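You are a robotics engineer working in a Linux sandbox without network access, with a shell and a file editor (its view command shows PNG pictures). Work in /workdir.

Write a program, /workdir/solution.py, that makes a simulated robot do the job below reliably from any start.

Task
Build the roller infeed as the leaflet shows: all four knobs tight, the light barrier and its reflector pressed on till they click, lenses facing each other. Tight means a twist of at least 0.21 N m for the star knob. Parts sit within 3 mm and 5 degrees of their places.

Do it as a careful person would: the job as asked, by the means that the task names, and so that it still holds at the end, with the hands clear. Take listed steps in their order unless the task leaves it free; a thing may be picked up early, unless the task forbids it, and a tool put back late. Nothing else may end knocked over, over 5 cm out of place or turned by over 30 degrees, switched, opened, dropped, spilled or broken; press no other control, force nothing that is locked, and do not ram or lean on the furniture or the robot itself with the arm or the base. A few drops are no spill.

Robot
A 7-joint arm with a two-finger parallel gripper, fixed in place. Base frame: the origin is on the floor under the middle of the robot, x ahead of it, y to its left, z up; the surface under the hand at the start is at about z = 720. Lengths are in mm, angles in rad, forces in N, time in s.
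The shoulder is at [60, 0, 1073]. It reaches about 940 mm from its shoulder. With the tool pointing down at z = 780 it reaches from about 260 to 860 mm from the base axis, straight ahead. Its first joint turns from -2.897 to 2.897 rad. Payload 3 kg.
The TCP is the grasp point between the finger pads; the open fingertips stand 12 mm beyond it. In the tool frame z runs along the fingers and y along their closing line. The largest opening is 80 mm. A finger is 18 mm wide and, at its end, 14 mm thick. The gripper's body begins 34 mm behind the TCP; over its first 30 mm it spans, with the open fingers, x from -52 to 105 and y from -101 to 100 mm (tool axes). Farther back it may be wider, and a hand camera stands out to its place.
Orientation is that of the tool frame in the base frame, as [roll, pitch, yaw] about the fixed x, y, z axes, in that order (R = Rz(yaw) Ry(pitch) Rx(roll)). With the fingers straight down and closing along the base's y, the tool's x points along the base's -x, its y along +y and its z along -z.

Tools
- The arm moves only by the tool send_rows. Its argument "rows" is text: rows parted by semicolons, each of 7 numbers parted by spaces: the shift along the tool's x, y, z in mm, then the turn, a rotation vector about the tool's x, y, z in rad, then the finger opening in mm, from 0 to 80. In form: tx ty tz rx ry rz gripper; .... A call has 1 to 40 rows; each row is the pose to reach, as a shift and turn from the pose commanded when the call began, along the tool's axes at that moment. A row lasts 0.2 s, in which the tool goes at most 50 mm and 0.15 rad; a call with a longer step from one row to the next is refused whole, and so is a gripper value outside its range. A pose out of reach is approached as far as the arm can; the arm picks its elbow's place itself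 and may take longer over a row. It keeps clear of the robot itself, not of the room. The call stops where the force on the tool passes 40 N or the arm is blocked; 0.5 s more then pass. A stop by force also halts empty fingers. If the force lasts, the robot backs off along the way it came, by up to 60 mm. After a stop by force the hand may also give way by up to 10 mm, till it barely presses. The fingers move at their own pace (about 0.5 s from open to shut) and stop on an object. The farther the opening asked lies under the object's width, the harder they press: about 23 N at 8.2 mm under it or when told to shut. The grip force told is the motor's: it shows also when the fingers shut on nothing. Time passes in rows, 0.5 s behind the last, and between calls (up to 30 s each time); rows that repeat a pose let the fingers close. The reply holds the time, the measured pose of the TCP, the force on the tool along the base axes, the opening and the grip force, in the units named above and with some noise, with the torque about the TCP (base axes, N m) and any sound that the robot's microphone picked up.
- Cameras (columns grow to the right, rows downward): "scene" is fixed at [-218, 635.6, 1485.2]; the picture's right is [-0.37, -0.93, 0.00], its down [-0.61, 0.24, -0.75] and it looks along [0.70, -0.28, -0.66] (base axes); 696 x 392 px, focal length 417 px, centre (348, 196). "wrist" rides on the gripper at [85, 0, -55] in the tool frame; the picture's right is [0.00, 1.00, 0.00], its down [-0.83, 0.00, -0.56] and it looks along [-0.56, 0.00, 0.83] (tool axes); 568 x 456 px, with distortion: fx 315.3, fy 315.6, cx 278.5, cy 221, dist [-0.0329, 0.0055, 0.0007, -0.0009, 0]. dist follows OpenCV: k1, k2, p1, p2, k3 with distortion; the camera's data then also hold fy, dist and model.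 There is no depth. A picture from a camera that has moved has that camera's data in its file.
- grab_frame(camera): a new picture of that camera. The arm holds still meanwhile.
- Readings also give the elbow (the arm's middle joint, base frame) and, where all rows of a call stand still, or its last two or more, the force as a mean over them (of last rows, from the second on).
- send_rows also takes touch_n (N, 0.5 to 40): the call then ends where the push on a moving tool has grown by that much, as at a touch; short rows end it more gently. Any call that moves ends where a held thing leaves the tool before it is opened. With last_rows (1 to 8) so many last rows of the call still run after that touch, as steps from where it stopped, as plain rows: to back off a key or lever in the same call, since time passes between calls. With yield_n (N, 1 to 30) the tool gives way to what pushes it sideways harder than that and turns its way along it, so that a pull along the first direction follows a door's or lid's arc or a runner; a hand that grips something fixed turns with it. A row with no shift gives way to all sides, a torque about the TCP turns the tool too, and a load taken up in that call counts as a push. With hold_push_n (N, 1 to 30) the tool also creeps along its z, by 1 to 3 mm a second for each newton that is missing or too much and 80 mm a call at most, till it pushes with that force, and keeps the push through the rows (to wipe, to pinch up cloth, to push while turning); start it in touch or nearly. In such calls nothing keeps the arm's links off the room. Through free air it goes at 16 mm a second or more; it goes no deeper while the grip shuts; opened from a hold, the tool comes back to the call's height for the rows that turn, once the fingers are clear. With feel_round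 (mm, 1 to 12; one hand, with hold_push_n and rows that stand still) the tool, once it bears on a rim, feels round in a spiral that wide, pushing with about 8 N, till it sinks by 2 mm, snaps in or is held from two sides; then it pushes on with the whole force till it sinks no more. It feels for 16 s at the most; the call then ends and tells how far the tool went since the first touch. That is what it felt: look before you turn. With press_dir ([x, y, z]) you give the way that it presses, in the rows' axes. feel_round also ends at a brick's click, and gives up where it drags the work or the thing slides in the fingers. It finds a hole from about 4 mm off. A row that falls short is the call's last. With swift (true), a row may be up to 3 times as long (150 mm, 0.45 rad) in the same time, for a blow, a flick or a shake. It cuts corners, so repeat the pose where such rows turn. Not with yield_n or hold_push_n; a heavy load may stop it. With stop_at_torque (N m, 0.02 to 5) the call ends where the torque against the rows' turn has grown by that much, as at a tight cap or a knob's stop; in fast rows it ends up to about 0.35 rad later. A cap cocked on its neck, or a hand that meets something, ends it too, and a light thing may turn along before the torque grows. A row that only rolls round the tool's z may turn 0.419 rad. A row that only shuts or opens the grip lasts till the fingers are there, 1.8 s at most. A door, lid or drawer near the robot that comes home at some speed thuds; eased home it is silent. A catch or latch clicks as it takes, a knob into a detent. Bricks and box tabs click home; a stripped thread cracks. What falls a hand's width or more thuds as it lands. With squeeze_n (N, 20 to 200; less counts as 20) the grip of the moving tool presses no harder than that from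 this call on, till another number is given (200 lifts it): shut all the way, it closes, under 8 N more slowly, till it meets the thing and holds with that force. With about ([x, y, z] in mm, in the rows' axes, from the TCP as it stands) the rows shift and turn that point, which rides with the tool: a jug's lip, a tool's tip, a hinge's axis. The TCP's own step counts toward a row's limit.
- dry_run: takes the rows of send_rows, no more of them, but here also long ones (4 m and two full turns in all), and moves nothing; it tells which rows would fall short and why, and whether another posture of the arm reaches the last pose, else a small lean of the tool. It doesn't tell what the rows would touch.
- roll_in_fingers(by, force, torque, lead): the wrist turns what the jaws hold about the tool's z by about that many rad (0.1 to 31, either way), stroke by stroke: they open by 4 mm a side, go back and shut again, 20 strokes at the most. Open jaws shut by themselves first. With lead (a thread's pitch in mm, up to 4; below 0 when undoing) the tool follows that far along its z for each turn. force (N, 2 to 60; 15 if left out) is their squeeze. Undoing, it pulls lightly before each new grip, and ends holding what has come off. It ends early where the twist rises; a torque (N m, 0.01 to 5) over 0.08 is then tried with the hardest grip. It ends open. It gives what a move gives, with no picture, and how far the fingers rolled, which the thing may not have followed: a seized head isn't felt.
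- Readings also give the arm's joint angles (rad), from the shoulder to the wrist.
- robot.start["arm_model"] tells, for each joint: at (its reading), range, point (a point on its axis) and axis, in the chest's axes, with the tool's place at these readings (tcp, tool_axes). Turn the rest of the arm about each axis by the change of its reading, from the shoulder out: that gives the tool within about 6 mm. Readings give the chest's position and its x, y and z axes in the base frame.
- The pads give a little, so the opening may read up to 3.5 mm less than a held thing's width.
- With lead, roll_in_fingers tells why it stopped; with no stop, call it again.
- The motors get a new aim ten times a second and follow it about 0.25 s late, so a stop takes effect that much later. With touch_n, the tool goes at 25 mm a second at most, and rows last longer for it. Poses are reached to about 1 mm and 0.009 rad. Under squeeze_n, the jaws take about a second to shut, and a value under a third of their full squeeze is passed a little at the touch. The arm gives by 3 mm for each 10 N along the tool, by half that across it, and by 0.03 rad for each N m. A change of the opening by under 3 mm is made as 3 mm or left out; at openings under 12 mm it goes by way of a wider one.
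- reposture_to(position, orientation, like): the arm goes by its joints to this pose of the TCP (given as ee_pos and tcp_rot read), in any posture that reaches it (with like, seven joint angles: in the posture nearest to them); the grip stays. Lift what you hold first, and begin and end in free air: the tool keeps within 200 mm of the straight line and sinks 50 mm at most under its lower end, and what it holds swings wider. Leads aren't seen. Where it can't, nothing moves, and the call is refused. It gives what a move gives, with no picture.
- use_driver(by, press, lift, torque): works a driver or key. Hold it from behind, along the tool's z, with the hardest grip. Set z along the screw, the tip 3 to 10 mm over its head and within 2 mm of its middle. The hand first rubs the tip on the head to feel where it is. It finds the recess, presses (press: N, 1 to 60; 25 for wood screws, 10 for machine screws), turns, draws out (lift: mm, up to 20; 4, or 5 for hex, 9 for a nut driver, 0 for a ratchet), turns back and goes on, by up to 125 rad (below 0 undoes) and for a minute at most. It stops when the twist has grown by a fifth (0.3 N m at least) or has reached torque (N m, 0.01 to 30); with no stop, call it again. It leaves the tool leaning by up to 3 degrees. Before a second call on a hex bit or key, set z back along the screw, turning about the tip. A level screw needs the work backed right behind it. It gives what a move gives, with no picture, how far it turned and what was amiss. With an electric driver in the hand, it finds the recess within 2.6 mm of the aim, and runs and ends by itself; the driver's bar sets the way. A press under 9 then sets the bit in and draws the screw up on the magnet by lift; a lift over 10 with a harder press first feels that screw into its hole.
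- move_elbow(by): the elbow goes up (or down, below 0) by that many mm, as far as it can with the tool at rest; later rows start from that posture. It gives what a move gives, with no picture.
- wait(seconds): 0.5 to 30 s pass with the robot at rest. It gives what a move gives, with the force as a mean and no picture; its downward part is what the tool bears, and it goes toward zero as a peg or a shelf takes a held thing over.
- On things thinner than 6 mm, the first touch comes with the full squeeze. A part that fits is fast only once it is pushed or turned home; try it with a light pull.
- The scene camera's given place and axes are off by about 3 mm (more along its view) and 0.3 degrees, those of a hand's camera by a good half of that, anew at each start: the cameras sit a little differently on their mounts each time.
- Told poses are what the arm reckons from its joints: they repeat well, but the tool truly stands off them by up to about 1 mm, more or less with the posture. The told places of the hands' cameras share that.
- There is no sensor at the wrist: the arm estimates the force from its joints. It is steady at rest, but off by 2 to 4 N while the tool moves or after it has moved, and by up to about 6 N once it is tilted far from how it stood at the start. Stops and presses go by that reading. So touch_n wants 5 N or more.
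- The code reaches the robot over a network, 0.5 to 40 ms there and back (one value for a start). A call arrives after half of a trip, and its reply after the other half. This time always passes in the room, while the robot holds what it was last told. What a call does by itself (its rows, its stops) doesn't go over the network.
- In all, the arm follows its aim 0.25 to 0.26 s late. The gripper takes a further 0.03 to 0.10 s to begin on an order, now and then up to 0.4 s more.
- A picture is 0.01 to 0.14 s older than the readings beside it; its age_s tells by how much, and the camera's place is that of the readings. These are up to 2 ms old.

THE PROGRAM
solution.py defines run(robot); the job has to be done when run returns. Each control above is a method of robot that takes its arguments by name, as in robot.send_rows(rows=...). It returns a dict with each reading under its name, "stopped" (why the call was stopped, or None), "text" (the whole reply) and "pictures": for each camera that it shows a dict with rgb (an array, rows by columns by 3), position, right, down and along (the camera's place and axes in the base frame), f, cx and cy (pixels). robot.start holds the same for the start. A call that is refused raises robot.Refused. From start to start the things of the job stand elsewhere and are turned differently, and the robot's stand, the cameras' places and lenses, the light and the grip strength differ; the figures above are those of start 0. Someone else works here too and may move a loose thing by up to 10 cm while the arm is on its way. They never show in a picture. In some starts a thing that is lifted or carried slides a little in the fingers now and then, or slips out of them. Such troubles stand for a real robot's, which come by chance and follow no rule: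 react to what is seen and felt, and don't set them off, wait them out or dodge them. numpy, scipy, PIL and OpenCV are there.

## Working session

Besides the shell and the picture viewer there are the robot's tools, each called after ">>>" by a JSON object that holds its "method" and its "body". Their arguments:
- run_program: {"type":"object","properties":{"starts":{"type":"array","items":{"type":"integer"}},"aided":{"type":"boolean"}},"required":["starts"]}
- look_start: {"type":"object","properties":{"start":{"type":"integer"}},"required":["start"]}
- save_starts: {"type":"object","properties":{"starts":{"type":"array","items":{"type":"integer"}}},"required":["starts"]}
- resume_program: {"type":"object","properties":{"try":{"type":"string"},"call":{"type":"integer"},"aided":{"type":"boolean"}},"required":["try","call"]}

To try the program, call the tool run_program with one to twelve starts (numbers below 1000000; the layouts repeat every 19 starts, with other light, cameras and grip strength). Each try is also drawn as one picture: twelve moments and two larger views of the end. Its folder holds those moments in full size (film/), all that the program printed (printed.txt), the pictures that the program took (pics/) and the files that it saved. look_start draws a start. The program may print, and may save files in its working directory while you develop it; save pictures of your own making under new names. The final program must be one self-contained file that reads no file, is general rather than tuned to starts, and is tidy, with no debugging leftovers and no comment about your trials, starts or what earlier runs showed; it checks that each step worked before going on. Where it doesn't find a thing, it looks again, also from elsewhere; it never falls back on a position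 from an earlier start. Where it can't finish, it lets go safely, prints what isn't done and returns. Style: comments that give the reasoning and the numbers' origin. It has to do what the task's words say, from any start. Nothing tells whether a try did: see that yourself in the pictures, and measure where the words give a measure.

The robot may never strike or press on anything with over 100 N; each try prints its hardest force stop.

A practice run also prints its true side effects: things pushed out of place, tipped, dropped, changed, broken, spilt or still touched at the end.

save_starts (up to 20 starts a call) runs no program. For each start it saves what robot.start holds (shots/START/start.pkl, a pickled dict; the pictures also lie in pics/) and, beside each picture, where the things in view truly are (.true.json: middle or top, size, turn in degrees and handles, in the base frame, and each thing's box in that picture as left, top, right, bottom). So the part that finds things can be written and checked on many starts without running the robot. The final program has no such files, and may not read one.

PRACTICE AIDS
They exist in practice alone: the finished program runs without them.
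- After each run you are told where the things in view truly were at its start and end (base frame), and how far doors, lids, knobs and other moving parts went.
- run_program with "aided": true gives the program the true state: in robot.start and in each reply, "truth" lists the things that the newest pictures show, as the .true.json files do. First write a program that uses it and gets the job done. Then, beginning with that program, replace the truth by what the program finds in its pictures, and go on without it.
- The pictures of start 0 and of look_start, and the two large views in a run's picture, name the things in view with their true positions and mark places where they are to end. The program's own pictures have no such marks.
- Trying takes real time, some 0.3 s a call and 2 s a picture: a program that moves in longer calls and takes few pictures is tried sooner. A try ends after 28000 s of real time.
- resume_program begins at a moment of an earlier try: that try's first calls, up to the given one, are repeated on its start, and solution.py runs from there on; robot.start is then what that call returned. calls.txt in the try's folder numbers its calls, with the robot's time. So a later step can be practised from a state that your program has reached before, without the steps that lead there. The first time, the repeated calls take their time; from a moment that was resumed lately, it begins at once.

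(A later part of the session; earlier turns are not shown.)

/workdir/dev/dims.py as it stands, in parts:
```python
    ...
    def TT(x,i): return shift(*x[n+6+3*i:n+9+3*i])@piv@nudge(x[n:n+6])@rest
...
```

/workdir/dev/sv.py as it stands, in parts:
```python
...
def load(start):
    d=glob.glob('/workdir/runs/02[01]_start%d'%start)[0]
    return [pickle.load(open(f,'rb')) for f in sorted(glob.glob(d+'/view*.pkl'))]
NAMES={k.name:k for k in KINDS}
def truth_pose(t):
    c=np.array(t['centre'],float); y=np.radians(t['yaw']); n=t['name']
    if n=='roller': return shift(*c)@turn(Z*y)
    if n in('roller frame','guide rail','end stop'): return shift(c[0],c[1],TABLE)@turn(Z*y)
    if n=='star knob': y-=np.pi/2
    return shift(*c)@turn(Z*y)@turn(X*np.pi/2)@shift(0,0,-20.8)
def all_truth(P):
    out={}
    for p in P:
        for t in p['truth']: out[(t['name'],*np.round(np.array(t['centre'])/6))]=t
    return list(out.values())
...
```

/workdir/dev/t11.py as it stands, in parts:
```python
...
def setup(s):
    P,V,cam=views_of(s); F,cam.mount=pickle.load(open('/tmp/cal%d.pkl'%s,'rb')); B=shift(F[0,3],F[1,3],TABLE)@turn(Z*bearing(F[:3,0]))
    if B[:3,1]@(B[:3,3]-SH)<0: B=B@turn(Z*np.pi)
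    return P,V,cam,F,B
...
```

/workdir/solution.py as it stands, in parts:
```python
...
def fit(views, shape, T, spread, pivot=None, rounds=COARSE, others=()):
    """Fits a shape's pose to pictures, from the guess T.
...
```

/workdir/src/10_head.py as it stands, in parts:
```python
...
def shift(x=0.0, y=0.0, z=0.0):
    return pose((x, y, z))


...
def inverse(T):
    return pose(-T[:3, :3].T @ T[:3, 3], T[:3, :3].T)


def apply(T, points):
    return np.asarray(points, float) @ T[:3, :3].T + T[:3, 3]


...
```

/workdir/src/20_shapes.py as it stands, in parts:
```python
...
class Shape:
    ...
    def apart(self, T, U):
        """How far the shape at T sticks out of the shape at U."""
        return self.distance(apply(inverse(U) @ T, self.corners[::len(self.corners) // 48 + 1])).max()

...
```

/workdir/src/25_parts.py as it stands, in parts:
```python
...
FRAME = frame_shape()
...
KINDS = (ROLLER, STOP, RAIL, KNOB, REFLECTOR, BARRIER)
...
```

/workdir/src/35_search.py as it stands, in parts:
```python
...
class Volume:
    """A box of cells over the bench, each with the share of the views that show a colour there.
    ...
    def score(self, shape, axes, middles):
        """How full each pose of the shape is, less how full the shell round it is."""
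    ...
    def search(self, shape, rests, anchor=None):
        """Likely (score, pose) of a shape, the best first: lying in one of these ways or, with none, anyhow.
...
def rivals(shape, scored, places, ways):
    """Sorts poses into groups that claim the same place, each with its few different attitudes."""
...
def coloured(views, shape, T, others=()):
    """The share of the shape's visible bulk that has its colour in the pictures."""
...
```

```bash
cd /workdir; cat src/35_search.py; cat dev/lib.py dev/sv.py dev/t10.py dev/t11.py dev/t15.py dev/t16.py
```

```text
# ---------------------------------------------------------------------------
# Searching for a part whose pose isn't known.
# ---------------------------------------------------------------------------

class Volume:
    """A box of cells over the bench, each with the share of the views that show a colour there.

    Things already known say nothing, for or against, about the cells in line with them.
    """

    def __init__(self, views, colour, region, cell, known=()):
        self.origin, size = region
        self.cell, self.corner = cell, np.array([-size[0] / 2, -size[1] / 2, cell / 2])
        self.count = (np.array(size) // cell).astype(int)
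        points = apply(self.origin, self.corner + cell * np.indices(self.count).reshape(3, -1).T)
        votes, voters = np.zeros((2, len(points)))
        for view in views:
            pixels = view.project(points)
            inside = view.within(pixels)
            if inside.any():
                clear = view.clear(known).astype(np.float32)
                seen = sample(np.dstack([view.solid(colour) * clear, clear]), pixels[inside])
                votes[inside] += seen[:, 0]
                voters[inside] += seen[:, 1]
        # A cell that no view shows counts as half filled.
        self.filled = (((votes + 0.1) / (voters + 0.2)) ** 2).reshape(self.count)

    def peaks(self, height, most):
        """Places at that height which are fuller than their surroundings."""
        layer = self.filled[..., int(min(height // self.cell, self.count[2] - 1))]
        spot = ndimage.gaussian_filter(layer, 6 / self.cell) - ndimage.gaussian_filter(layer, 22 / self.cell)
        found = np.argwhere((spot == ndimage.maximum_filter(spot, 5)) & (spot > 0.08))
        found = found[np.argsort(-spot[tuple(found.T)])[:most]]
        return np.c_[self.corner[:2] + self.cell * found, np.full(len(found), height)]

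    def score(self, shape, axes, middles):
        """How full each pose of the shape is, less how full the shell round it is."""
        means = []
        for probes in shape.probes:
            points = (probes - shape.middle) @ axes.transpose(0, 2, 1) + middles[:, None]
            index = np.rint((points - self.corner) / self.cell).astype(int).clip(0, self.count - 1)
            filled = self.filled[index[..., 0], index[..., 1], index[..., 2]]
            means.append(np.where(points[..., 2] > -2, filled, 0).mean(1))
        return means[0] - means[1]

    def search(self, shape, rests, anchor=None):
        """Likely (score, pose) of a shape, the best first: lying in one of these ways or, with none, anyhow.

        Its anchor is tried on every peak at many turns. The best turn of each sector then climbs
        by steps along and about the shape's own axes.
        """
        lever = shape.middle - (shape.probes[0].mean(0) if anchor is None else anchor)
        if rests:
            yaws = Rotation.from_rotvec(np.outer(np.radians(np.arange(0, 360, 7.5)), Z)).as_matrix()
            tries = [((yaws @ rest[:3, :3]).reshape(8, -1, 3, 3), place) for rest in rests
                     for place in self.peaks(apply(rest, shape.middle - lever)[2], 40)]
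        else:
            jitter = Rotation.from_rotvec(np.random.default_rng(0).uniform(-0.7, 0.7, (16, 3))).as_matrix()
            sectors = Rotation.create_group("O").as_matrix()[:, None] @ jitter
            tries = [(sectors, place) for height in range(10, self.cell * self.count[2], 12)
                     for place in self.peaks(height, 5)]
        if not tries:
            return []
        axes, middles = [], []
        for sectors, place in tries:
            turns = sectors.reshape(-1, 3, 3)
            scores = self.score(shape, turns, place + turns @ lever).reshape(len(sectors), -1)
            axes += list(sectors[np.arange(len(sectors)), scores.argmax(1)])
            middles += [place] * len(sectors)
        axes = np.array(axes)
        middles = middles + axes @ lever
        scores = self.score(shape, axes, middles)
        for size in (14, 10, 7, 5, 3.5, 2.5, 1.5):
            for move in np.r_[np.eye(6), -np.eye(6)] * size:
                shifts, turns = axes @ move[:3], axes @ move[3:] / shape.radius
                if rests:
                    shifts, turns = shifts * (X + Y), turns * Z
                k = np.flatnonzero(np.linalg.norm(shifts + turns * shape.radius, axis=1) > size / 2)
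                if len(k):
                    tried = Rotation.from_rotvec(turns[k]).as_matrix() @ axes[k], middles[k] + shifts[k]
                    new = self.score(shape, *tried)
                    up = new > scores[k]
                    axes[k[up]], middles[k[up]], scores[k[up]] = tried[0][up], tried[1][up], new[up]
            keep = np.argsort(-scores)[:max(len(scores) * 2 // 3, 250)]
            axes, middles, scores = axes[keep], middles[keep], scores[keep]
        return [(score, self.origin @ pose(middle - turned @ shape.middle, turned))
                for score, turned, middle in zip(scores, axes, middles) if score > 0.15]


def rivals(shape, scored, places, ways):
    """Sorts poses into groups that claim the same place, each with its few different attitudes."""
    groups, tops = [], []
    for score, T in scored:
        k = next((k for k, group in enumerate(groups) if shape.overlaps(T, shape, group[0])), None)
        if k is None and len(groups) < places:
            groups.append([T])
            tops.append(score)
        elif k is not None and len(groups[k]) < ways and score > 0.65 * tops[k]:
            moved = [shift(*apply(U, shape.middle) - apply(T, shape.middle)) @ T for U in groups[k]]
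            if all(shape.apart(M, U) > 4.5 for M, U in zip(moved, groups[k])):
                groups[k].append(T)
    return groups


LYING = (8, 8, 2, 0.01, 0.01, 0.3)  # how far a guess may be off for a part on the bench
ANYHOW = (8, 8, 8, 0.3, 0.3, 0.3)
# True fits put 0.7 to 1.0 of their edge points on an edge; look-alikes reach about 0.6.
GOOD, SURE = 0.55, 0.7


def locate(views, kind, region, known, most, anyhow=False):
    """Up to so many poses of parts of this kind in the region, other than the known things."""
    shape = kind.shape
    volume = Volume(views, shape.colour, region, 3 if anyhow else 4, known)
    found = []
    for group in rivals(shape, volume.search(shape, None if anyhow else kind.looks), most + 3, 12 if anyhow else 6):
        fits = [fit(views, shape, T, ANYHOW if anyhow else LYING, others=known) for T in group]
        fits = [f for f in fits if f.share > GOOD and f.count > 40 and coloured(views, shape, f.pose, known) > 0.5
                and not any(shape.overlaps(f.pose, *thing) for thing in known)]
        if fits:
            found.append(max(fits, key=lambda f: f.share))
        if sum(f.share > SURE for f in distinct(shape, found)) >= most:
            break
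    return distinct(shape, found)[:most]


def distinct(shape, fits):
    """The fits, the best first, without those that overlap a better one."""
    kept = []
    for f in sorted(fits, key=lambda f: -f.share):
        if not any(shape.overlaps(f.pose, shape, other.pose) for other in kept):
            kept.append(f)
    return kept


def coloured(views, shape, T, others=()):
    """The share of the shape's visible bulk that has its colour in the pictures."""
    points, seen = apply(T, shape.probes[0]), [np.zeros(1)]
    for view in views:
        pixels = view.project(points)
        shown = view.within(pixels) & ~view.hidden(points, others)
        if shown.any():
            seen.append(sample(view.solid(shape.colour), pixels[shown]))
    return np.concatenate(seen).mean()


def locate_frame(views, region, cell):
    """The frame's best fit, or None. Its two ends differ only in the notches, so both are tried."""
    poses = Volume(views, FRAME.colour, region, cell).search(FRAME, [np.eye(4)], anchor=np.array([0, 74, 30]))

    def best(guesses):
        return max((fit(views, FRAME, T, (15, 15, 1, 0.003, 0.003, 0.1), rounds=WIDE) for T in guesses),
                   key=lambda f: f.share * np.sqrt(f.count))

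    if not poses:
        return None
    rough = best(T for group in rivals(FRAME, poses, 4, 3) for T in group).pose
    found = best(rough @ shift(x) @ turn(Z * a) for x in np.arange(-60, 61, 15) for a in (0, HALF))
    return found if found.share > GOOD and found.count > 60 else None


def calibrate(views, camera, frame):
    """Finds how the camera sits on its mount, together with the frame's pose, from views all round.

    The spreads are the task's: 3 mm and 0.3 degrees for a camera, 1 mm for the arm's height.
    """
    def placed(x):
        camera.mount = nudge(x[6:])
        return frame @ nudge(x[:6])

    x = np.zeros(12)
    for reach in (10, 6, 4, 2, 2):
        T = placed(x)
        found = [edge_matches(v, FRAME, T, reach) for v in views]

        def residuals(x):
            T = placed(x)
            return np.concatenate([misses(v, T, m) for v, m in zip(views, found)])

        x = settle(residuals, x, (5, 5, 1, 0.003, 0.003, 0.02, 3, 3, 3, 0.005, 0.005, 0.005), 0.6 * reach)
    return placed(x)


def patch(view, T, centre, a, b, others):
    """Pixels of a small rectangle on a part's face, or None if the face is turned away or hidden."""
    steps = np.linspace(-1, 1, 5)
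    points = apply(T, [centre + i * a + j * b for i in steps for j in steps])
    outward = T[:3, :3] @ unit(np.cross(a, b))
    pixels = view.project(points)
    facing = outward @ unit(view.eye - points[12])
    if facing > 0.35 and view.within(pixels).all() and not view.hidden(points + outward, others).any():
        return pixels
    return None


def marks_agree(view, kind, T, others):
    """Whether a picture bears out that a sensor's lens and socket are where this pose has them.

    The lens is the one spot that lacks the housing's colour. The socket is a shaded pit in its end.
    """
    depth, height = kind.shape.corners[:, 1:].max(0)
    for side, z in itertools.product((1, -1), (LENS_HEIGHT, height - LENS_HEIGHT)):
        pixels = patch(view, T, np.array([0, side * depth, z]), 4 * Z * side, 5 * X, others)
        if pixels is not None:
            if (sample(view.shade(kind.shape.colour), pixels).mean() < 0.5) != (side > 0 and z == LENS_HEIGHT):
                return False
    for side, z in ((-1, 0), (1, height)):
        parts = [patch(view, T, np.array([0, y, z]), 3.5 * X * side, w * Y, others)
                 for y, w in ((0, 1.5), (depth - 2.2, 0.6), (2.2 - depth, 0.6))]
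        if all(p is not None for p in parts):
            middle, *rim = (np.log(sample(view.rgb.max(2), p).mean() + 4) for p in parts)
            if (abs(middle - np.mean(rim)) > 0.12) != (side < 0):
                return False
    return True


import glob,pickle,sys,json,os
sys.path.insert(0,'/workdir/dev')
from mont import mont
exec(compile(''.join(open(f).read() for f in sorted(glob.glob('/workdir/src/*.py'))),'all.py','exec'))
def draw(view,items,scale=2,others=(),matches=True,gamma=0.75,base=None):
    im=(255*(view.rgb[...,::-1]/255.)**gamma).astype(np.uint8)
    im=cv2.resize(im,None,fx=scale,fy=scale,interpolation=cv2.INTER_CUBIC)
    for shape,T in items:
        eye=apply(inverse(T),view.eye)
        P,run,out=shape.edge_points(eye,3*max(np.linalg.norm(eye-shape.middle),60)/view.focal[0])
        if len(P):
            W=apply(T,P); h=view.hidden(apply(T,P+0.6*out),others)
            for u in view.project(W[~h]):
                if np.abs(u).max()<3000: cv2.circle(im,tuple(int(x) for x in np.round(((u+.5)*scale-.5)*8)),6,(0,255,255),-1,cv2.LINE_AA,3)
    return im
from lib import *
np.set_printoptions(suppress=True,precision=2,linewidth=200)
def load(start):
    d=glob.glob('/workdir/runs/02[01]_start%d'%start)[0]
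    return [pickle.load(open(f,'rb')) for f in sorted(glob.glob(d+'/view*.pkl'))]
NAMES={k.name:k for k in KINDS}
def truth_pose(t):
    c=np.array(t['centre'],float); y=np.radians(t['yaw']); n=t['name']
    if n=='roller': return shift(*c)@turn(Z*y)
    if n in('roller frame','guide rail','end stop'): return shift(c[0],c[1],TABLE)@turn(Z*y)
    if n=='star knob': y-=np.pi/2
    return shift(*c)@turn(Z*y)@turn(X*np.pi/2)@shift(0,0,-20.8)
def all_truth(P):
    out={}
    for p in P:
        for t in p['truth']: out[(t['name'],*np.round(np.array(t['centre'])/6))]=t
    return list(out.values())
if __name__=='__main__':
    P=load(int(sys.argv[1])); idx=eval(sys.argv[2])
    ims=[np.asarray(P[i]['rgb'])[...,2::-1] for i in idx]
    while len(ims)%3: ims.append(ims[0]*0)
    cv2.imwrite('/workdir/v/a.png',np.vstack([np.hstack(ims[k:k+3]) for k in range(0,len(ims),3)]))
from sv import *
import time
def fingers(gap):
    g=gap/2
    o=np.array([(g-1,13),(g+16,13),(g+16,-8),(g+28,-25),(g+28,-40),(g+8,-40),(g+8,-22),(g-1,-11)])
    return Shape('black',Prism(o,-11.5,11.5,'x'),Prism(o*[-1,1],-11.5,11.5,'x'))
def views_of(s):
    P=load(s); cam=Camera(); V=[View(p,cam,p['tool'],[(fingers(p['gap']),p['tool'])]) for p in P]; cam.learn_tint(V)
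    return P,V,cam
from t10 import *
CNT={'roller':6,'end stop':1,'guide rail':2,'star knob':4,'light barrier':1,'reflector':1}
SH=np.array([60.,0,1073])
def setup(s):
    P,V,cam=views_of(s); F,cam.mount=pickle.load(open('/tmp/cal%d.pkl'%s,'rb')); B=shift(F[0,3],F[1,3],TABLE)@turn(Z*bearing(F[:3,0]))
    if B[:3,1]@(B[:3,3]-SH)<0: B=B@turn(Z*np.pi)
    return P,V,cam,F,B
if __name__=='__main__':
  for s in eval(sys.argv[1]):
    P,V,cam,F,B=setup(s); tr=all_truth(P); S=V[0:8:2]+V[8:12]; known=[(FRAME,F)]
    for name in (eval(sys.argv[2]) if len(sys.argv)>2 else CNT):
        shape=NAMES[name]; t0=time.time()
        C=Volume(S,shape.colour,(B@shift(40,-30,0),(1150,720,72)),4,known).search(shape,RESTS[name],CNT[name]*2+3); t1=time.time(); out=[]
        TT=[truth_pose(t) for t in tr if t['name']==name]; hit=set()
        for T,sc in C:
            T2,q,n=fit(S,shape,T,[6,6,3,.03,.03,.3],rounds=COARSE[1:],others=known)
            d=[shape.apart(T2,U) for U in TT]; k=int(np.argmin(d))
            if d[k]<4: hit.add(k)
            out.append('%s%.2f/%.2f/%d'%('*' if d[k]<4 else '?' if d[k]<25 else ' ',sc,q,n))
        print(s,name[:9],'%d/%d'%(len(hit),CNT[name]),'%.1f %.1f'%(t1-t0,time.time()-t1),*out)
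from t11 import *
for s in eval(sys.argv[1]):
    P,V,cam,F,B=setup(s); tr=all_truth(P); S=V[0:8:2]+V[8:12]; known=[(FRAME,F)]; out=[]; t0=time.time()
    for kind in KINDS:
        shape=kind.shape; TT=[truth_pose(t) for t in tr if t['name']==kind.name]
        R=locate(S,kind,(B@shift(40,-30,0),(1150,720,72)),known,kind.count+2); o=kind.name[-5:]+':'
        for f in R:
            T,lying=kind.snapped(f.pose); d=min(shape.apart(T,U) for U in TT)
            o+=' %s%.2f%s'%('' if d<3.5 else '?%.0f_'%d if d<25 else 'X',f.share,'' if lying else 'n')
        out.append(o+(' MISSING' if len(R)<kind.count else ''))
    print(s,'%.0fs'%(time.time()-t0),' | '.join(out),flush=True)
from t11 import *
for s,name in eval(sys.argv[1]):
    P,V,cam,F,B=setup(s); tr=all_truth(P); S=V[0:8:2]+V[8:12]; known=[(FRAME,F)]
    kind=NAMES[name]; shape=kind.shape; TT=[truth_pose(t) for t in tr if t['name']==name]
    t0=time.time(); vol=Volume(S,shape.colour,(B@shift(40,-30,0),(1150,720,72)),4,known); t1=time.time()
    poses=vol.search(shape,kind.looks); t2=time.time(); G=rivals(shape,poses,kind.count+5,6); t3=time.time()
    print('==',s,name,'looks',len(kind.looks),'poses',len(poses),'t %.1f %.1f %.1f'%(t1-t0,t2-t1,t3-t2))
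    def sc(T):
        L=inverse(vol.origin)@T; return vol.score(shape,L[None,:3,:3],apply(L,shape.middle)[None])[0]
    for U in TT:
        f=fit(S,shape,U,LYING,others=known); print('  truth score %.2f fit %.2f n%d col %.2f'%(sc(U),f.share,f.count,coloured(S,shape,f.pose,known)),'nearest cand %.0f'%min(shape.apart(T,U) for T in poses))
    for g in G:
        o=''
        for T in g:
            f=fit(S,shape,T,LYING,others=known); o+=' [%.2f d%.0f>%.0f q%.2f]'%(sc(T),min(shape.apart(T,U) for U in TT),min(shape.apart(f.pose,U) for U in TT),f.share)
        print('  ',o)
```

```bash
cd /workdir/dev; ls /tmp/cal*.pkl | wc -l; cat > t16.py <<'EOF'
from t11 import *
for s,name in eval(sys.argv[1]):
    P,V,cam,F,B=setup(s); tr=all_truth(P); S=V[0:8:2]+V[8:12]; known=[(FRAME,F)]
    kind=NAMES[name]; shape=kind.shape; TT=[truth_pose(t) for t in tr if t['name']==name]
    t0=time.time(); vol=Volume(S,shape.colour,(B@shift(40,-30,0),(1150,720,72)),4,known); t1=time.time()
    poses=vol.search(shape,kind.looks); t2=time.time(); G=rivals(shape,poses,kind.count+3,6); t3=time.time()
    print('==',s,name,'looks',len(kind.looks),'poses',len(poses),'t %.1f %.1f %.1f'%(t1-t0,t2-t1,t3-t2))
    def sc(T):
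        L=inverse(vol.origin)@T; return vol.score(shape,L[None,:3,:3],apply(L,shape.middle)[None])[0]
    for U in TT:
        f=fit(S,shape,U,LYING,others=known); print('  truth at',(inverse(B)@U)[:2,3],'score %.2f fit %.2f n%d col %.2f'%(sc(U),f.share,f.count,coloured(S,shape,f.pose,known)),'nearest cand %.0f'%min(shape.apart(T,U) for _,T in poses))
    for g in G:
        o=''
        for T in g:
            f=fit(S,shape,T,LYING,others=known); o+=' [%.2f d%.0f>%.0f q%.2f]'%(sc(T),min(shape.apart(T,U) for U in TT),min(shape.apart(f.pose,U) for U in TT),f.share)
        print('  ',o)
EOF
python t16.py "[(24,'end stop'),(25,'end stop'),(33,'end stop'),(37,'end stop'),(20,'guide rail'),(25,'guide rail'),(31,'guide rail'),(35,'star knob')]"
```

```text
19
== 24 end stop looks 3 poses 101 t 1.0 0.2 0.0
  truth at [279.81 143.46] score 0.38 fit 0.93 n319 col 1.00 nearest cand 17
    [0.60 d51>50 q0.37] [0.60 d54>50 q0.36] [0.58 d58>50 q0.36] [0.55 d60>49 q0.36] [0.53 d50>50 q0.36] [0.53 d61>49 q0.37]
    [0.42 d67>64 q0.33] [0.35 d76>84 q0.24] [0.33 d83>80 q0.21] [0.32 d72>67 q0.32] [0.29 d67>63 q0.34] [0.28 d81>72 q0.18]
    [0.39 d67>63 q0.34] [0.38 d80>79 q0.20] [0.37 d67>62 q0.35] [0.34 d77>75 q0.19] [0.32 d69>64 q0.32] [0.25 d70>64 q0.31]
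    [0.20 d72>108 q0.23] [0.18 d79>68 q0.35]
== 25 end stop looks 3 poses 68 t 1.0 0.2 0.0
  truth at [284.28 225.57] score 0.39 fit 0.90 n209 col 1.00 nearest cand 20
    [0.56 d57>51 q0.39] [0.53 d69>53 q0.35] [0.51 d62>51 q0.38] [0.50 d65>51 q0.38] [0.46 d74>51 q0.38] [0.44 d83>78 q0.23]
    [0.41 d67>62 q0.23] [0.40 d73>62 q0.25] [0.29 d70>72 q0.23] [0.28 d76>87 q0.25]
    [0.36 d78>75 q0.18] [0.36 d72>67 q0.30] [0.35 d68>67 q0.30] [0.25 d79>86 q0.17]
    [0.23 d79>74 q0.17] [0.22 d78>74 q0.19]
== 33 end stop looks 3 poses 90 t 0.9 0.2 0.0
  truth at [279.95 102.44] score 0.39 fit 0.91 n354 col 1.00 nearest cand 7
    [0.63 d44>50 q0.40] [0.62 d49>51 q0.40] [0.60 d51>50 q0.39] [0.59 d48>50 q0.40] [0.46 d69>50 q0.41] [0.44 d70>51 q0.41]
    [0.42 d67>66 q0.29] [0.36 d74>76 q0.18]
    [0.40 d67>69 q0.24] [0.38 d68>69 q0.26] [0.36 d75>79 q0.14] [0.35 d80>78 q0.16] [0.31 d77>82 q0.16]
    [0.23 d88>102 q0.13]
== 37 end stop looks 3 poses 106 t 0.9 0.2 0.0
  truth at [297.79 140.35] score 0.37 fit 0.88 n268 col 1.00 nearest cand 8
    [0.63 d47>50 q0.32] [0.60 d57>50 q0.32] [0.60 d49>50 q0.32] [0.53 d73>50 q0.32] [0.52 d57>49 q0.32] [0.50 d77>50 q0.28]
    [0.41 d68>62 q0.27] [0.35 d76>83 q0.16] [0.35 d81>78 q0.13] [0.34 d76>83 q0.16] [0.31 d67>61 q0.30]
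    [0.39 d77>78 q0.21] [0.37 d67>64 q0.32] [0.35 d80>79 q0.21] [0.35 d75>74 q0.18] [0.29 d71>65 q0.32] [0.28 d71>64 q0.33]
    [0.22 d72>62 q0.29]
== 20 guide rail looks 2 poses 139 t 0.8 0.3 0.0
  truth at [ -41.72 -179.6 ] score 0.58 fit 0.87 n663 col 0.99 nearest cand 4
  truth at [  37.71 -267.46] score 0.57 fit 0.97 n471 col 0.96 nearest cand 9
    [0.60 d4>3 q0.71] [0.55 d26>28 q0.31] [0.55 d30>32 q0.69] [0.47 d34>42 q0.43] [0.46 d11>3 q0.71] [0.42 d24>23 q0.52]
    [0.52 d14>3 q0.97] [0.50 d24>9 q0.53] [0.48 d23>21 q0.61] [0.43 d31>18 q0.78] [0.42 d29>43 q0.67] [0.42 d59>59 q0.40]
    [0.19 d98>97 q0.08] [0.18 d106>98 q0.13] [0.17 d101>97 q0.15] [0.17 d97>101 q0.11] [0.16 d97>96 q0.10]
    [0.18 d107>99 q0.12] [0.17 d96>95 q0.10] [0.17 d104>101 q0.18]
    [0.16 d96>71 q0.14]
== 25 guide rail looks 2 poses 128 t 0.9 0.2 0.0
  truth at [ -18.2  -132.47] score 0.59 fit 0.97 n960 col 0.99 nearest cand 18
  truth at [  37.56 -194.07] score 0.59 fit 0.88 n560 col 0.99 nearest cand 12
    [0.57 d18>2 q0.97] [0.56 d28>25 q0.53] [0.47 d51>47 q0.39] [0.43 d71>59 q0.61] [0.40 d69>61 q0.66]
    [0.56 d27>24 q0.53] [0.55 d12>9 q0.63] [0.45 d62>48 q0.50] [0.44 d30>39 q0.71] [0.41 d66>62 q0.63] [0.41 d67>63 q0.55]
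    [0.25 d93>98 q0.21] [0.21 d94>95 q0.10] [0.20 d98>96 q0.15] [0.18 d89>89 q0.22] [0.17 d166>150 q0.20]
    [0.25 d98>97 q0.14] [0.23 d96>99 q0.15] [0.20 d91>90 q0.22]
    [0.20 d95>102 q0.18] [0.18 d96>93 q0.19] [0.17 d91>97 q0.18]
== 31 guide rail looks 2 poses 63 t 0.8 0.2 0.0
  truth at [  51.25 -176.93] score 0.60 fit 0.92 n723 col 1.00 nearest cand 57
  truth at [ -43.08 -263.45] score 0.54 fit 0.92 n504 col 0.97 nearest cand 13
    [0.54 d13>2 q0.92] [0.49 d31>23 q0.58] [0.43 d65>69 q0.40] [0.42 d65>61 q0.58] [0.39 d64>70 q0.39] [0.37 d77>66 q0.53]
    [0.47 d70>56 q0.55] [0.43 d74>66 q0.32] [0.37 d67>43 q0.60] [0.37 d71>73 q0.30] [0.36 d94>84 q0.56]
    [0.41 d82>65 q0.18] [0.32 d73>73 q0.13]
    [0.19 d111>98 q0.10] [0.18 d97>100 q0.11] [0.18 d98>98 q0.10]
    [0.19 d113>101 q0.13]
== 35 star knob looks 4 poses 250 t 0.8 0.4 0.3
  truth at [ 158.58 -247.62] score 0.64 fit 0.90 n113 col 0.94 nearest cand 3
  truth at [ 229.59 -240.9 ] score 0.62 fit 0.82 n81 col 0.97 nearest cand 2
  truth at [ 260.75 -140.48] score 0.66 fit 0.87 n149 col 0.96 nearest cand 5
  truth at [ 339.16 -196.48] score 0.49 fit 0.88 n92 col 0.82 nearest cand 2
    [0.69 d8>5 q0.62] [0.67 d12>15 q0.40] [0.57 d16>17 q0.33] [0.50 d14>17 q0.36] [0.49 d18>17 q0.29] [0.49 d17>18 q0.27]
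    [0.69 d12>12 q0.38] [0.69 d7>5 q0.53] [0.67 d4>2 q0.81] [0.64 d12>11 q0.39] [0.53 d18>18 q0.36] [0.49 d19>16 q0.31]
    [0.66 d7>6 q0.52] [0.65 d12>15 q0.34] [0.59 d12>14 q0.38] [0.56 d20>16 q0.36] [0.50 d12>9 q0.30] [0.49 d19>16 q0.26]
    [0.62 d13>15 q0.39] [0.58 d9>7 q0.57] [0.58 d8>7 q0.59] [0.55 d6>2 q0.88] [0.54 d2>2 q0.88] [0.48 d17>18 q0.32]
    [0.43 d311>312 q0.20] [0.43 d307>310 q0.23] [0.39 d309>307 q0.35] [0.38 d304>305 q0.24] [0.36 d318>318 q0.28] [0.35 d319>318 q0.30]
    [0.42 d140>142 q0.31] [0.38 d137>141 q0.32] [0.35 d154>146 q0.15] [0.34 d153>152 q0.16] [0.33 d156>131 q0.12] [0.33 d136>124 q0.04]
    [0.41 d191>189 q0.15] [0.36 d190>182 q0.15] [0.33 d189>197 q0.19] [0.32 d189>181 q0.16] [0.30 d202>202 q0.16] [0.30 d190>186 q0.13]
```

```bash
cd /workdir/dev; cat > t17.py <<'EOF'
# cache volumes
from t11 import *
for s in eval(sys.argv[1]):
    P,V,cam,F,B=setup(s); tr=all_truth(P); S=V[0:8:2]+V[8:12]; known=[(FRAME,F)]; out={}
    for kind in KINDS:
        if kind.name in('roller',): pass
        vol=Volume(S,kind.shape.colour,(B@shift(40,-30,0),(1150,720,72)),4,known)
        out[kind.name]=(vol.origin,vol.cell,vol.corner,vol.count,vol.filled.astype(np.float16),[truth_pose(t) for t in tr if t['name']==kind.name])
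    pickle.dump(out,open('/tmp/vol%d.pkl'%s,'wb'))
EOF
(python t17.py 'range(20,30)' & python t17.py 'range(30,39)'; wait)
cat > t18.py <<'EOF'
from sv import *
W=float(sys.argv[1])
def score(self, shape, axes, middles):
    means = []
    for probes in shape.probes:
        points = (probes - shape.middle) @ axes.transpose(0, 2, 1) + middles[:, None]
        index = np.rint((points - self.corner) / self.cell).astype(int).clip(0, self.count - 1)
        filled = self.filled[index[..., 0], index[..., 1], index[..., 2]]
        means.append(np.where(points[..., 2] > -2, filled, 0).mean(1))
    return means[0] - W*means[1]
Volume.score=score
for name in ['end stop','guide rail','star knob','roller','reflector','light barrier']:
    kind=NAMES[name]; shape=kind.shape; o=[]
    for s in range(20,39):
        v=Volume.__new__(Volume); v.origin,v.cell,v.corner,v.count,f,TT=pickle.load(open('/tmp/vol%d.pkl'%s,'rb'))[name]; v.filled=f.astype(np.float32)
        G=rivals(shape,v.search(shape,kind.looks),kind.count+3,6)
        worst=0
        for U in TT:
            d=min(shape.apart(T,U) for g in G for T in g); worst=max(worst,d)
        o.append('%.0f'%worst)
    print(W,name,*o,flush=True)
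EOF
(python t18.py 1 > /tmp/a1; python t18.py 0.5 >/tmp/a2) & (python t18.py 0.25 >/tmp/a3; python t18.py 0.1 > /tmp/a4); wait; cat /tmp/a1 /tmp/a2 /tmp/a3 /tmp/a4 | sort -k2,3 -s
```

```text
1.0 end stop 7 16 7 4 50 57 4 4 22 3 14 9 4 44 2 3 5 47 5
0.5 end stop 11 9 8 3 18 19 3 4 9 3 11 5 3 19 2 2 3 3 5
0.25 end stop 11 9 9 3 9 18 4 3 9 3 9 5 5 7 3 2 13 7 5
0.1 end stop 2 9 6 3 5 18 5 7 15 2 9 5 6 9 3 2 13 6 5
1.0 guide rail 14 14 20 5 8 18 2 3 9 4 10 67 17 13 6 9 23 5 20
0.5 guide rail 5 14 19 4 4 18 6 3 3 1 9 57 10 11 12 9 14 13 16
0.25 guide rail 3 14 14 4 4 9 6 2 4 5 8 51 10 6 18 9 15 11 17
0.1 guide rail 5 13 13 5 5 8 6 3 6 4 7 51 10 6 12 10 12 6 18
1.0 light barrier 2 5 4 2 3 4 3 2 1 3 2 3 2 2 2 2 6 6 2
0.5 light barrier 0 6 4 3 4 3 3 2 2 5 2 4 2 3 5 2 6 4 2
0.25 light barrier 3 6 5 2 3 2 3 2 2 3 5 3 2 4 5 1 4 3 1
0.1 light barrier 2 6 5 3 4 3 4 2 2 3 3 3 2 2 4 4 3 3 3
0.5 reflector 1 6 3 4 3 4 7 3 2 2 4 2 2 4 1 3 3 4 3
1.0 reflector 2 7 3 3 3 3 2 3 2 2 4 2 3 3 2 2 3 4 3
0.25 reflector 2 6 3 4 3 3 7 2 2 2 4 2 3 1 2 3 3 4 3
0.1 reflector 2 7 1 4 3 3 7 3 1 2 1 2 3 2 2 3 2 4 2
0.5 roller 10 11 10 10 9 10 8 10 8 10 9 11 8 10 9 12 10 8 10
0.25 roller 10 11 9 9 11 7 9 8 9 10 9 9 8 9 10 13 10 8 9
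1.0 roller 12 10 10 9 8 10 9 10 9 11 9 9 10 11 11 12 10 8 10
0.1 roller 8 5 48 6 99 3 52 101 8 51 6 7 5 7 49 7 8 5 52
1.0 star knob 7 4 7 7 7 8 7 4 7 8 5 6 5 7 7 8 5 7 5
0.5 star knob 7 4 7 7 3 8 6 7 5 4 4 7 4 7 6 7 4 6 5
0.25 star knob 5 4 61 3 4 8 7 126 6 8 3 7 124 6 7 8 4 66 5
0.1 star knob 5 7 60 126 129 8 4 133 4 3 3 60 127 7 6 79 4 66 7
```

```bash
cd /workdir; python - <<'EOF'
import re
p='src/35_search.py'; s=open(p).read()
s=s.replace('''        """How full each pose of the shape is, less how full the shell round it is."""''','''        """How full each pose of the shape is, less how full the shell round it is.

        The shell counts half, as the cells behind a part look full too.
        """''')
s=s.replace("return means[0] - means[1]","return means[0] - means[1] / 2")
s=s.replace("for size in (14, 10, 7, 5, 3.5, 2.5, 1.5):","for size in np.geomspace(max(shape.radius / 3, 8), 1.5, 10):")
s=s.replace("if score > 0.15]","if score > 0.25]")
open(p,'w').write(s)
EOF
cd dev; python t18.py 0.5 & python t18.py 0.4 > /tmp/a2; wait; cat /tmp/a2
```

```text
0.5 end stop 2 5 4 5 6 6 4 2 3 2 5 4 2 19 2 2 2 5 3
0.5 guide rail 6 4 4 4 3 2 3 4 3 1 4 3 4 3 4 4 4 4 4
0.5 star knob 5 9 6 7 4 4 7 5 5 3 4 4 5 8 3 7 7 6 7
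0.5 roller 9 11 10 10 10 10 9 9 8 10 10 8 8 12 10 11 9 7 12
0.5 reflector 2 6 3 1 3 4 4 2 3 3 3 2 3 2 1 3 3 4 3
0.5 light barrier 3 5 3 2 3 1 3 2 3 4 2 4 2 2 2 1 4 5 2
0.4 end stop 4 3 5 5 6 6 4 2 3 2 4 2 2 6 5 2 2 5 5
0.4 guide rail 4 3 4 4 4 2 3 4 2 1 4 3 4 6 4 4 5 6 3
0.4 star knob 5 7 6 7 4 4 5 3 6 3 4 5 124 7 3 7 3 5 5
0.4 roller 10 11 10 10 10 10 9 9 8 10 9 7 8 9 10 11 9 8 11
0.4 reflector 2 6 2 2 3 4 4 2 3 2 3 2 3 2 2 3 3 4 3
0.4 light barrier 3 5 4 2 3 1 3 2 3 4 3 4 2 1 4 1 6 3 2
```

```bash
cd /workdir/dev; python t15.py 'range(20,30)' > /tmp/a1 & python t15.py 'range(30,39)' > /tmp/a2; wait; cat /tmp/a1 /tmp/a2
```

```text
20 35s oller: ?6_0.77 ?4_0.77 ?7_0.75 ?6_0.71 ?6_0.71 ?6_0.70 X0.56 |  stop: 0.84 |  rail: 0.97 0.87 |  knob: 0.85 0.79 0.79 0.77 | ector: 0.94 | rrier: 0.91 X0.57
21 27s oller: 0.86 0.81 0.81 0.80 0.80 ?6_0.79 X0.56 |  stop: 0.91 |  rail: 0.98 0.86 |  knob: 0.91 0.90 0.84 ?7_0.56 | ector: 0.97 | rrier: 0.95
22 30s oller: ?6_0.77 ?6_0.77 0.77 ?6_0.77 ?6_0.76 ?6_0.74 X0.56 |  stop: 0.81 |  rail: 0.97 0.92 |  knob: 0.87 0.85 0.84 0.82 | ector: 0.85 | rrier: 0.82
23 31s oller: 0.84 0.82 0.81 0.81 ?6_0.80 0.79 X0.56 |  stop: 0.93 |  rail: 0.93 0.91 |  knob: 0.90 0.87 ?7_0.63 ?7_0.61 | ector: 0.96 | rrier: 0.96
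24 33s oller: 0.80 0.78 ?6_0.77 0.76 ?5_0.70 0.67 |  stop: 0.94 |  rail: 0.97 0.92 |  knob: 0.89 0.87 0.84 0.82 | ector: 0.90 | rrier: 0.89 X0.58
25 36s oller: 0.80 0.79 0.78 0.76 0.75 ?7_0.74 X0.57 |  stop: 0.92 |  rail: 0.97 0.88 |  knob: 0.97 0.91 0.90 0.83 | ector: 0.94 | rrier: 0.97
26 33s oller: 0.86 0.83 0.83 0.81 0.80 ?6_0.78 X0.58 X0.57 |  stop: 0.85 |  rail: 0.93 0.92 |  knob: 0.90 0.88 0.85 ?7_0.58 | ector: 0.75 | rrier: 0.96
27 27s oller: 0.82 0.81 ?6_0.81 ?5_0.80 0.80 ?6_0.78 X0.55 |  stop: 0.94 |  rail: 0.97 0.90 |  knob: 0.90 0.85 0.85 0.82 | ector: 0.90 | rrier: 0.93
28 26s oller: 0.84 ?6_0.81 ?6_0.80 ?6_0.78 ?6_0.78 ?7_0.73 |  stop: 0.85 |  rail: 0.97 0.92 |  knob: 0.87 0.86 0.83 0.80 | ector: 0.87 | rrier: 0.92
29 20s oller: 0.83 ?6_0.82 0.78 0.78 0.78 0.76 |  stop: 0.83 |  rail: 0.99 0.93 |  knob: 0.90 0.90 0.87 0.84 | ector: 0.94 | rrier: 0.80 X0.62
30 36s oller: 0.83 0.81 0.77 ?6_0.76 ?6_0.75 ?6_0.72 |  stop: 0.93 |  rail: 0.99 0.97 |  knob: 0.88 0.87 0.84 0.83 | ector: 0.89 | rrier: 0.94
31 26s oller: 0.79 0.79 0.78 0.76 ?7_0.75 ?6_0.74 X0.57 |  stop: 0.85 |  rail: 0.92 0.91 |  knob: 0.88 0.83 0.78 0.77 | ector: 0.93 | rrier: 0.86
32 33s oller: 0.83 0.83 0.81 0.80 0.79 0.71 X0.60 |  stop: 0.84 |  rail: 0.96 0.86 |  knob: 0.90 0.89 0.86 0.81 | ector: 0.93 | rrier: 0.83
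33 33s oller: 0.80 0.79 0.79 0.78 0.75 ?6_0.73 |  stop: 0.92 |  rail: 0.90 0.85 |  knob: 0.87 0.86 ?7_0.71 ?7_0.68 | ector: 0.86 | rrier: 0.87
34 28s oller: 0.80 0.79 ?6_0.77 0.77 0.76 ?6_0.71 X0.57 |  stop: 0.96 |  rail: 0.98 0.94 |  knob: 0.94 0.93 0.85 0.83 | ector: 0.89 | rrier: 0.93
35 30s oller: ?7_0.82 ?4_0.81 ?4_0.77 ?7_0.76 ?6_0.76 0.75 |  stop: 0.83 |  rail: 0.94 0.87 |  knob: 0.88 0.87 0.82 MISSING | ector: 0.82 | rrier: 0.89
36 28s oller: 0.87 0.80 0.79 ?6_0.77 ?6_0.74 ?10_0.69 X0.56 |  stop: 0.80 |  rail: 0.93 0.93 |  knob: 0.95 0.85 0.80 MISSING | ector: 0.85 | rrier: 0.91
37 32s oller: 0.85 0.79 0.79 ?6_0.79 ?7_0.73 ?6_0.72 |  stop: 0.88 |  rail: 0.90 0.86 |  knob: 0.91 0.88 0.78 0.78 | ector: 0.82 | rrier: 0.82 X0.56
38 31s oller: ?7_0.79 ?6_0.77 0.76 ?7_0.76 ?6_0.73 ?4_0.72 |  stop: 0.85 |  rail: 0.95 0.85 |  knob: 0.86 0.84 0.78 MISSING | ector: 0.91 | rrier: 0.92
```

```bash
cd /workdir/dev; cat > t19.py <<'EOF'
from t11 import *
for s,name in eval(sys.argv[1]):
    P,V,cam,F,B=setup(s); tr=all_truth(P); S=V[0:8:2]+V[8:12]; known=[(FRAME,F)]
    kind=NAMES[name]; shape=kind.shape; TT=[truth_pose(t) for t in tr if t['name']==name]
    vol=Volume(S,shape.colour,(B@shift(40,-30,0),(1150,720,72)),4,known)
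    G=rivals(shape,vol.search(shape,kind.looks),kind.count,6); print('==',s)
    for g in G:
        U=min(TT,key=lambda U:shape.apart(g[0],U)); print(' truth',(inverse(B)@U)[:3,3])
        for T in g[:4]:
            f=fit(S,shape,T,LYING,others=known)
            def d(T): return (inverse(U)@T)[:3,2], apply(inverse(U)@T,shape.middle)-shape.middle
            print('    ',*d(T),'->',*d(f.pose),'%.2f'%f.share)
EOF
python t19.py "[(35,'star knob'),(33,'star knob')]"
```

```text
== 35
 truth [ 260.75 -140.48   15.  ]
     [-0.25  0.21  0.94] [ 1.03 -2.83  0.24] -> [-0.02  0.2   0.98] [-0.21  0.66 -0.07] 0.62
     [-0.15  0.    0.99] [ 0.2  -0.95 -0.41] -> [-0.01 -0.    1.  ] [ 0.06 -2.24 -0.64] 0.87
     [ 0. -1. -0.] [-0.4   5.75 11.25] -> [ 0. -1.  0.] [-0.25  9.66  9.39] 0.34
     [0. 1. 0.] [-0.51  5.75 12.94] -> [ 0.  1. -0.] [-1.51  4.4  12.77] 0.29
 truth [ 229.59 -240.9    15.  ]
     [-0.09  0.    1.  ] [ 0.81 -0.95 -1.49] -> [0. 0. 1.] [ 0.37 -2.3   0.1 ] 0.82
     [-0. -1. -0.] [-0.45  5.75 11.63] -> [-0. -1. -0.] [-0.17  5.55 13.35] 0.48
     [0.04 0.21 0.98] [-1.74 -2.83  2.93] -> [0.   0.2  0.98] [ 0.23 -1.79 -0.08] 0.51
     [-0. -1. -0.] [0.07 5.75 8.75] -> [ 0. -1. -0.] [ 0.1   5.   11.92] 0.40
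 truth [ 158.58 -247.62   15.  ]
     [-0.02  0.21  0.98] [-0.23 -2.83 -1.37] -> [-0.02  0.2   0.98] [-0.32 -1.51  0.66] 0.52
     [ 0. -1. -0.] [-0.59  5.75  8.66] -> [-0.01 -1.   -0.  ] [1.04 8.56 9.37] 0.33
     [0. 1. 0.] [-3.34  5.75  9.75] -> [ 0.  1. -0.] [-1.47  2.08 12.05] 0.36
     [-0.9   0.   -0.43] [ 7.92 -0.95 11.45] -> [-0.88  0.   -0.48] [ 8.49  0.22 12.62] 0.36
 truth [ 339.16 -196.48   15.  ]
     [ 0. -1. -0.] [ 1.76  5.75 10.19] -> [ 0. -1. -0.] [ 3.62  6.86 11.27] 0.38
     [-0.09  0.21  0.97] [ 3.36 -2.83  1.72] -> [-0.05  0.2   0.98] [ 0.57 -2.62  0.36] 0.56
     [0.14 0.   0.99] [ 1.29 -0.95  0.18] -> [-0.01 -0.    1.  ] [ 0.42 -2.19 -0.18] 0.88
     [-0. -1. -0.] [ 1.09  5.75 12.12] -> [ 0. -1. -0.] [-0.72  7.03 11.12] 0.38
== 33
 truth [215.44  -5.07  15.  ]
     [-0.02  0.    1.  ] [-1.78 -0.95  1.24] -> [-0.  0.  1.] [-0.93 -0.54  0.17] 0.87
     [-0. -1. -0.] [-2.21  5.75 11.76] -> [ 0. -1.  0.] [-0.43  6.93 11.16] 0.34
     [-0. -1. -0.] [-1.48  5.75 10.11] -> [ 0. -1. -0.] [-1.74  9.05 11.82] 0.27
     [ 0.48  0.21 -0.85] [-1.63 -2.83  5.2 ] -> [ 0.49  0.21 -0.84] [-2.74 -0.91  4.97] 0.36
 truth [392.87 -31.25  15.  ]
     [-0.05  0.21  0.98] [-0.92 -2.83  5.43] -> [0.01 0.2  0.98] [-0.2  -1.83  1.48] 0.68
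     [-0. -1. -0.] [ 0.47  5.75 13.31] -> [-0. -1. -0.] [ 0.15  7.45 15.1 ] 0.33
     [0. 1. 0.] [0.1  5.75 2.75] -> [-0.  1.  0.] [2.21 1.59 2.88] 0.27
     [ 0.67  0.21 -0.71] [-4.42 -2.83 14.52] -> [ 0.43  0.21 -0.88] [-4.18 -2.94 11.76] 0.36
 truth [ 320.56 -147.21   15.  ]
     [-0.08  0.    1.  ] [-0.63 -0.95 -1.93] -> [ 0.01 -0.    1.  ] [-0.24 -0.73 -0.91] 0.86
     [0.14 0.21 0.97] [-0.78 -2.83 -0.99] -> [0.03 0.2  0.98] [ 0.02  0.87 -0.46] 0.55
     [ 0. -1. -0.] [1.27 5.75 8.57] -> [-0. -1. -0.] [-0.19  8.92 10.19] 0.34
     [0. 1. 0.] [3.27 5.75 9.76] -> [ 0.  1. -0.] [ 0.97  4.07 11.34] 0.34
 truth [ 288.01 -209.37   15.  ]
     [-0.08  0.21  0.97] [-0.95 -2.83  0.31] -> [0.   0.21 0.98] [-0.55 -2.17  0.58] 0.71
     [ 0. -1. -0.] [0.84 5.75 7.28] -> [ 0. -1.  0.] [-0.45  5.29  7.46] 0.47
     [0. 1. 0.] [-0.14  5.75 10.27] -> [-0.  1. -0.] [-1.04  5.02  8.43] 0.36
     [-0.35  0.   -0.94] [ 2.88 -0.95 -0.21] -> [-0.39  0.   -0.92] [-0.4  -0.69  2.15] 0.41
```

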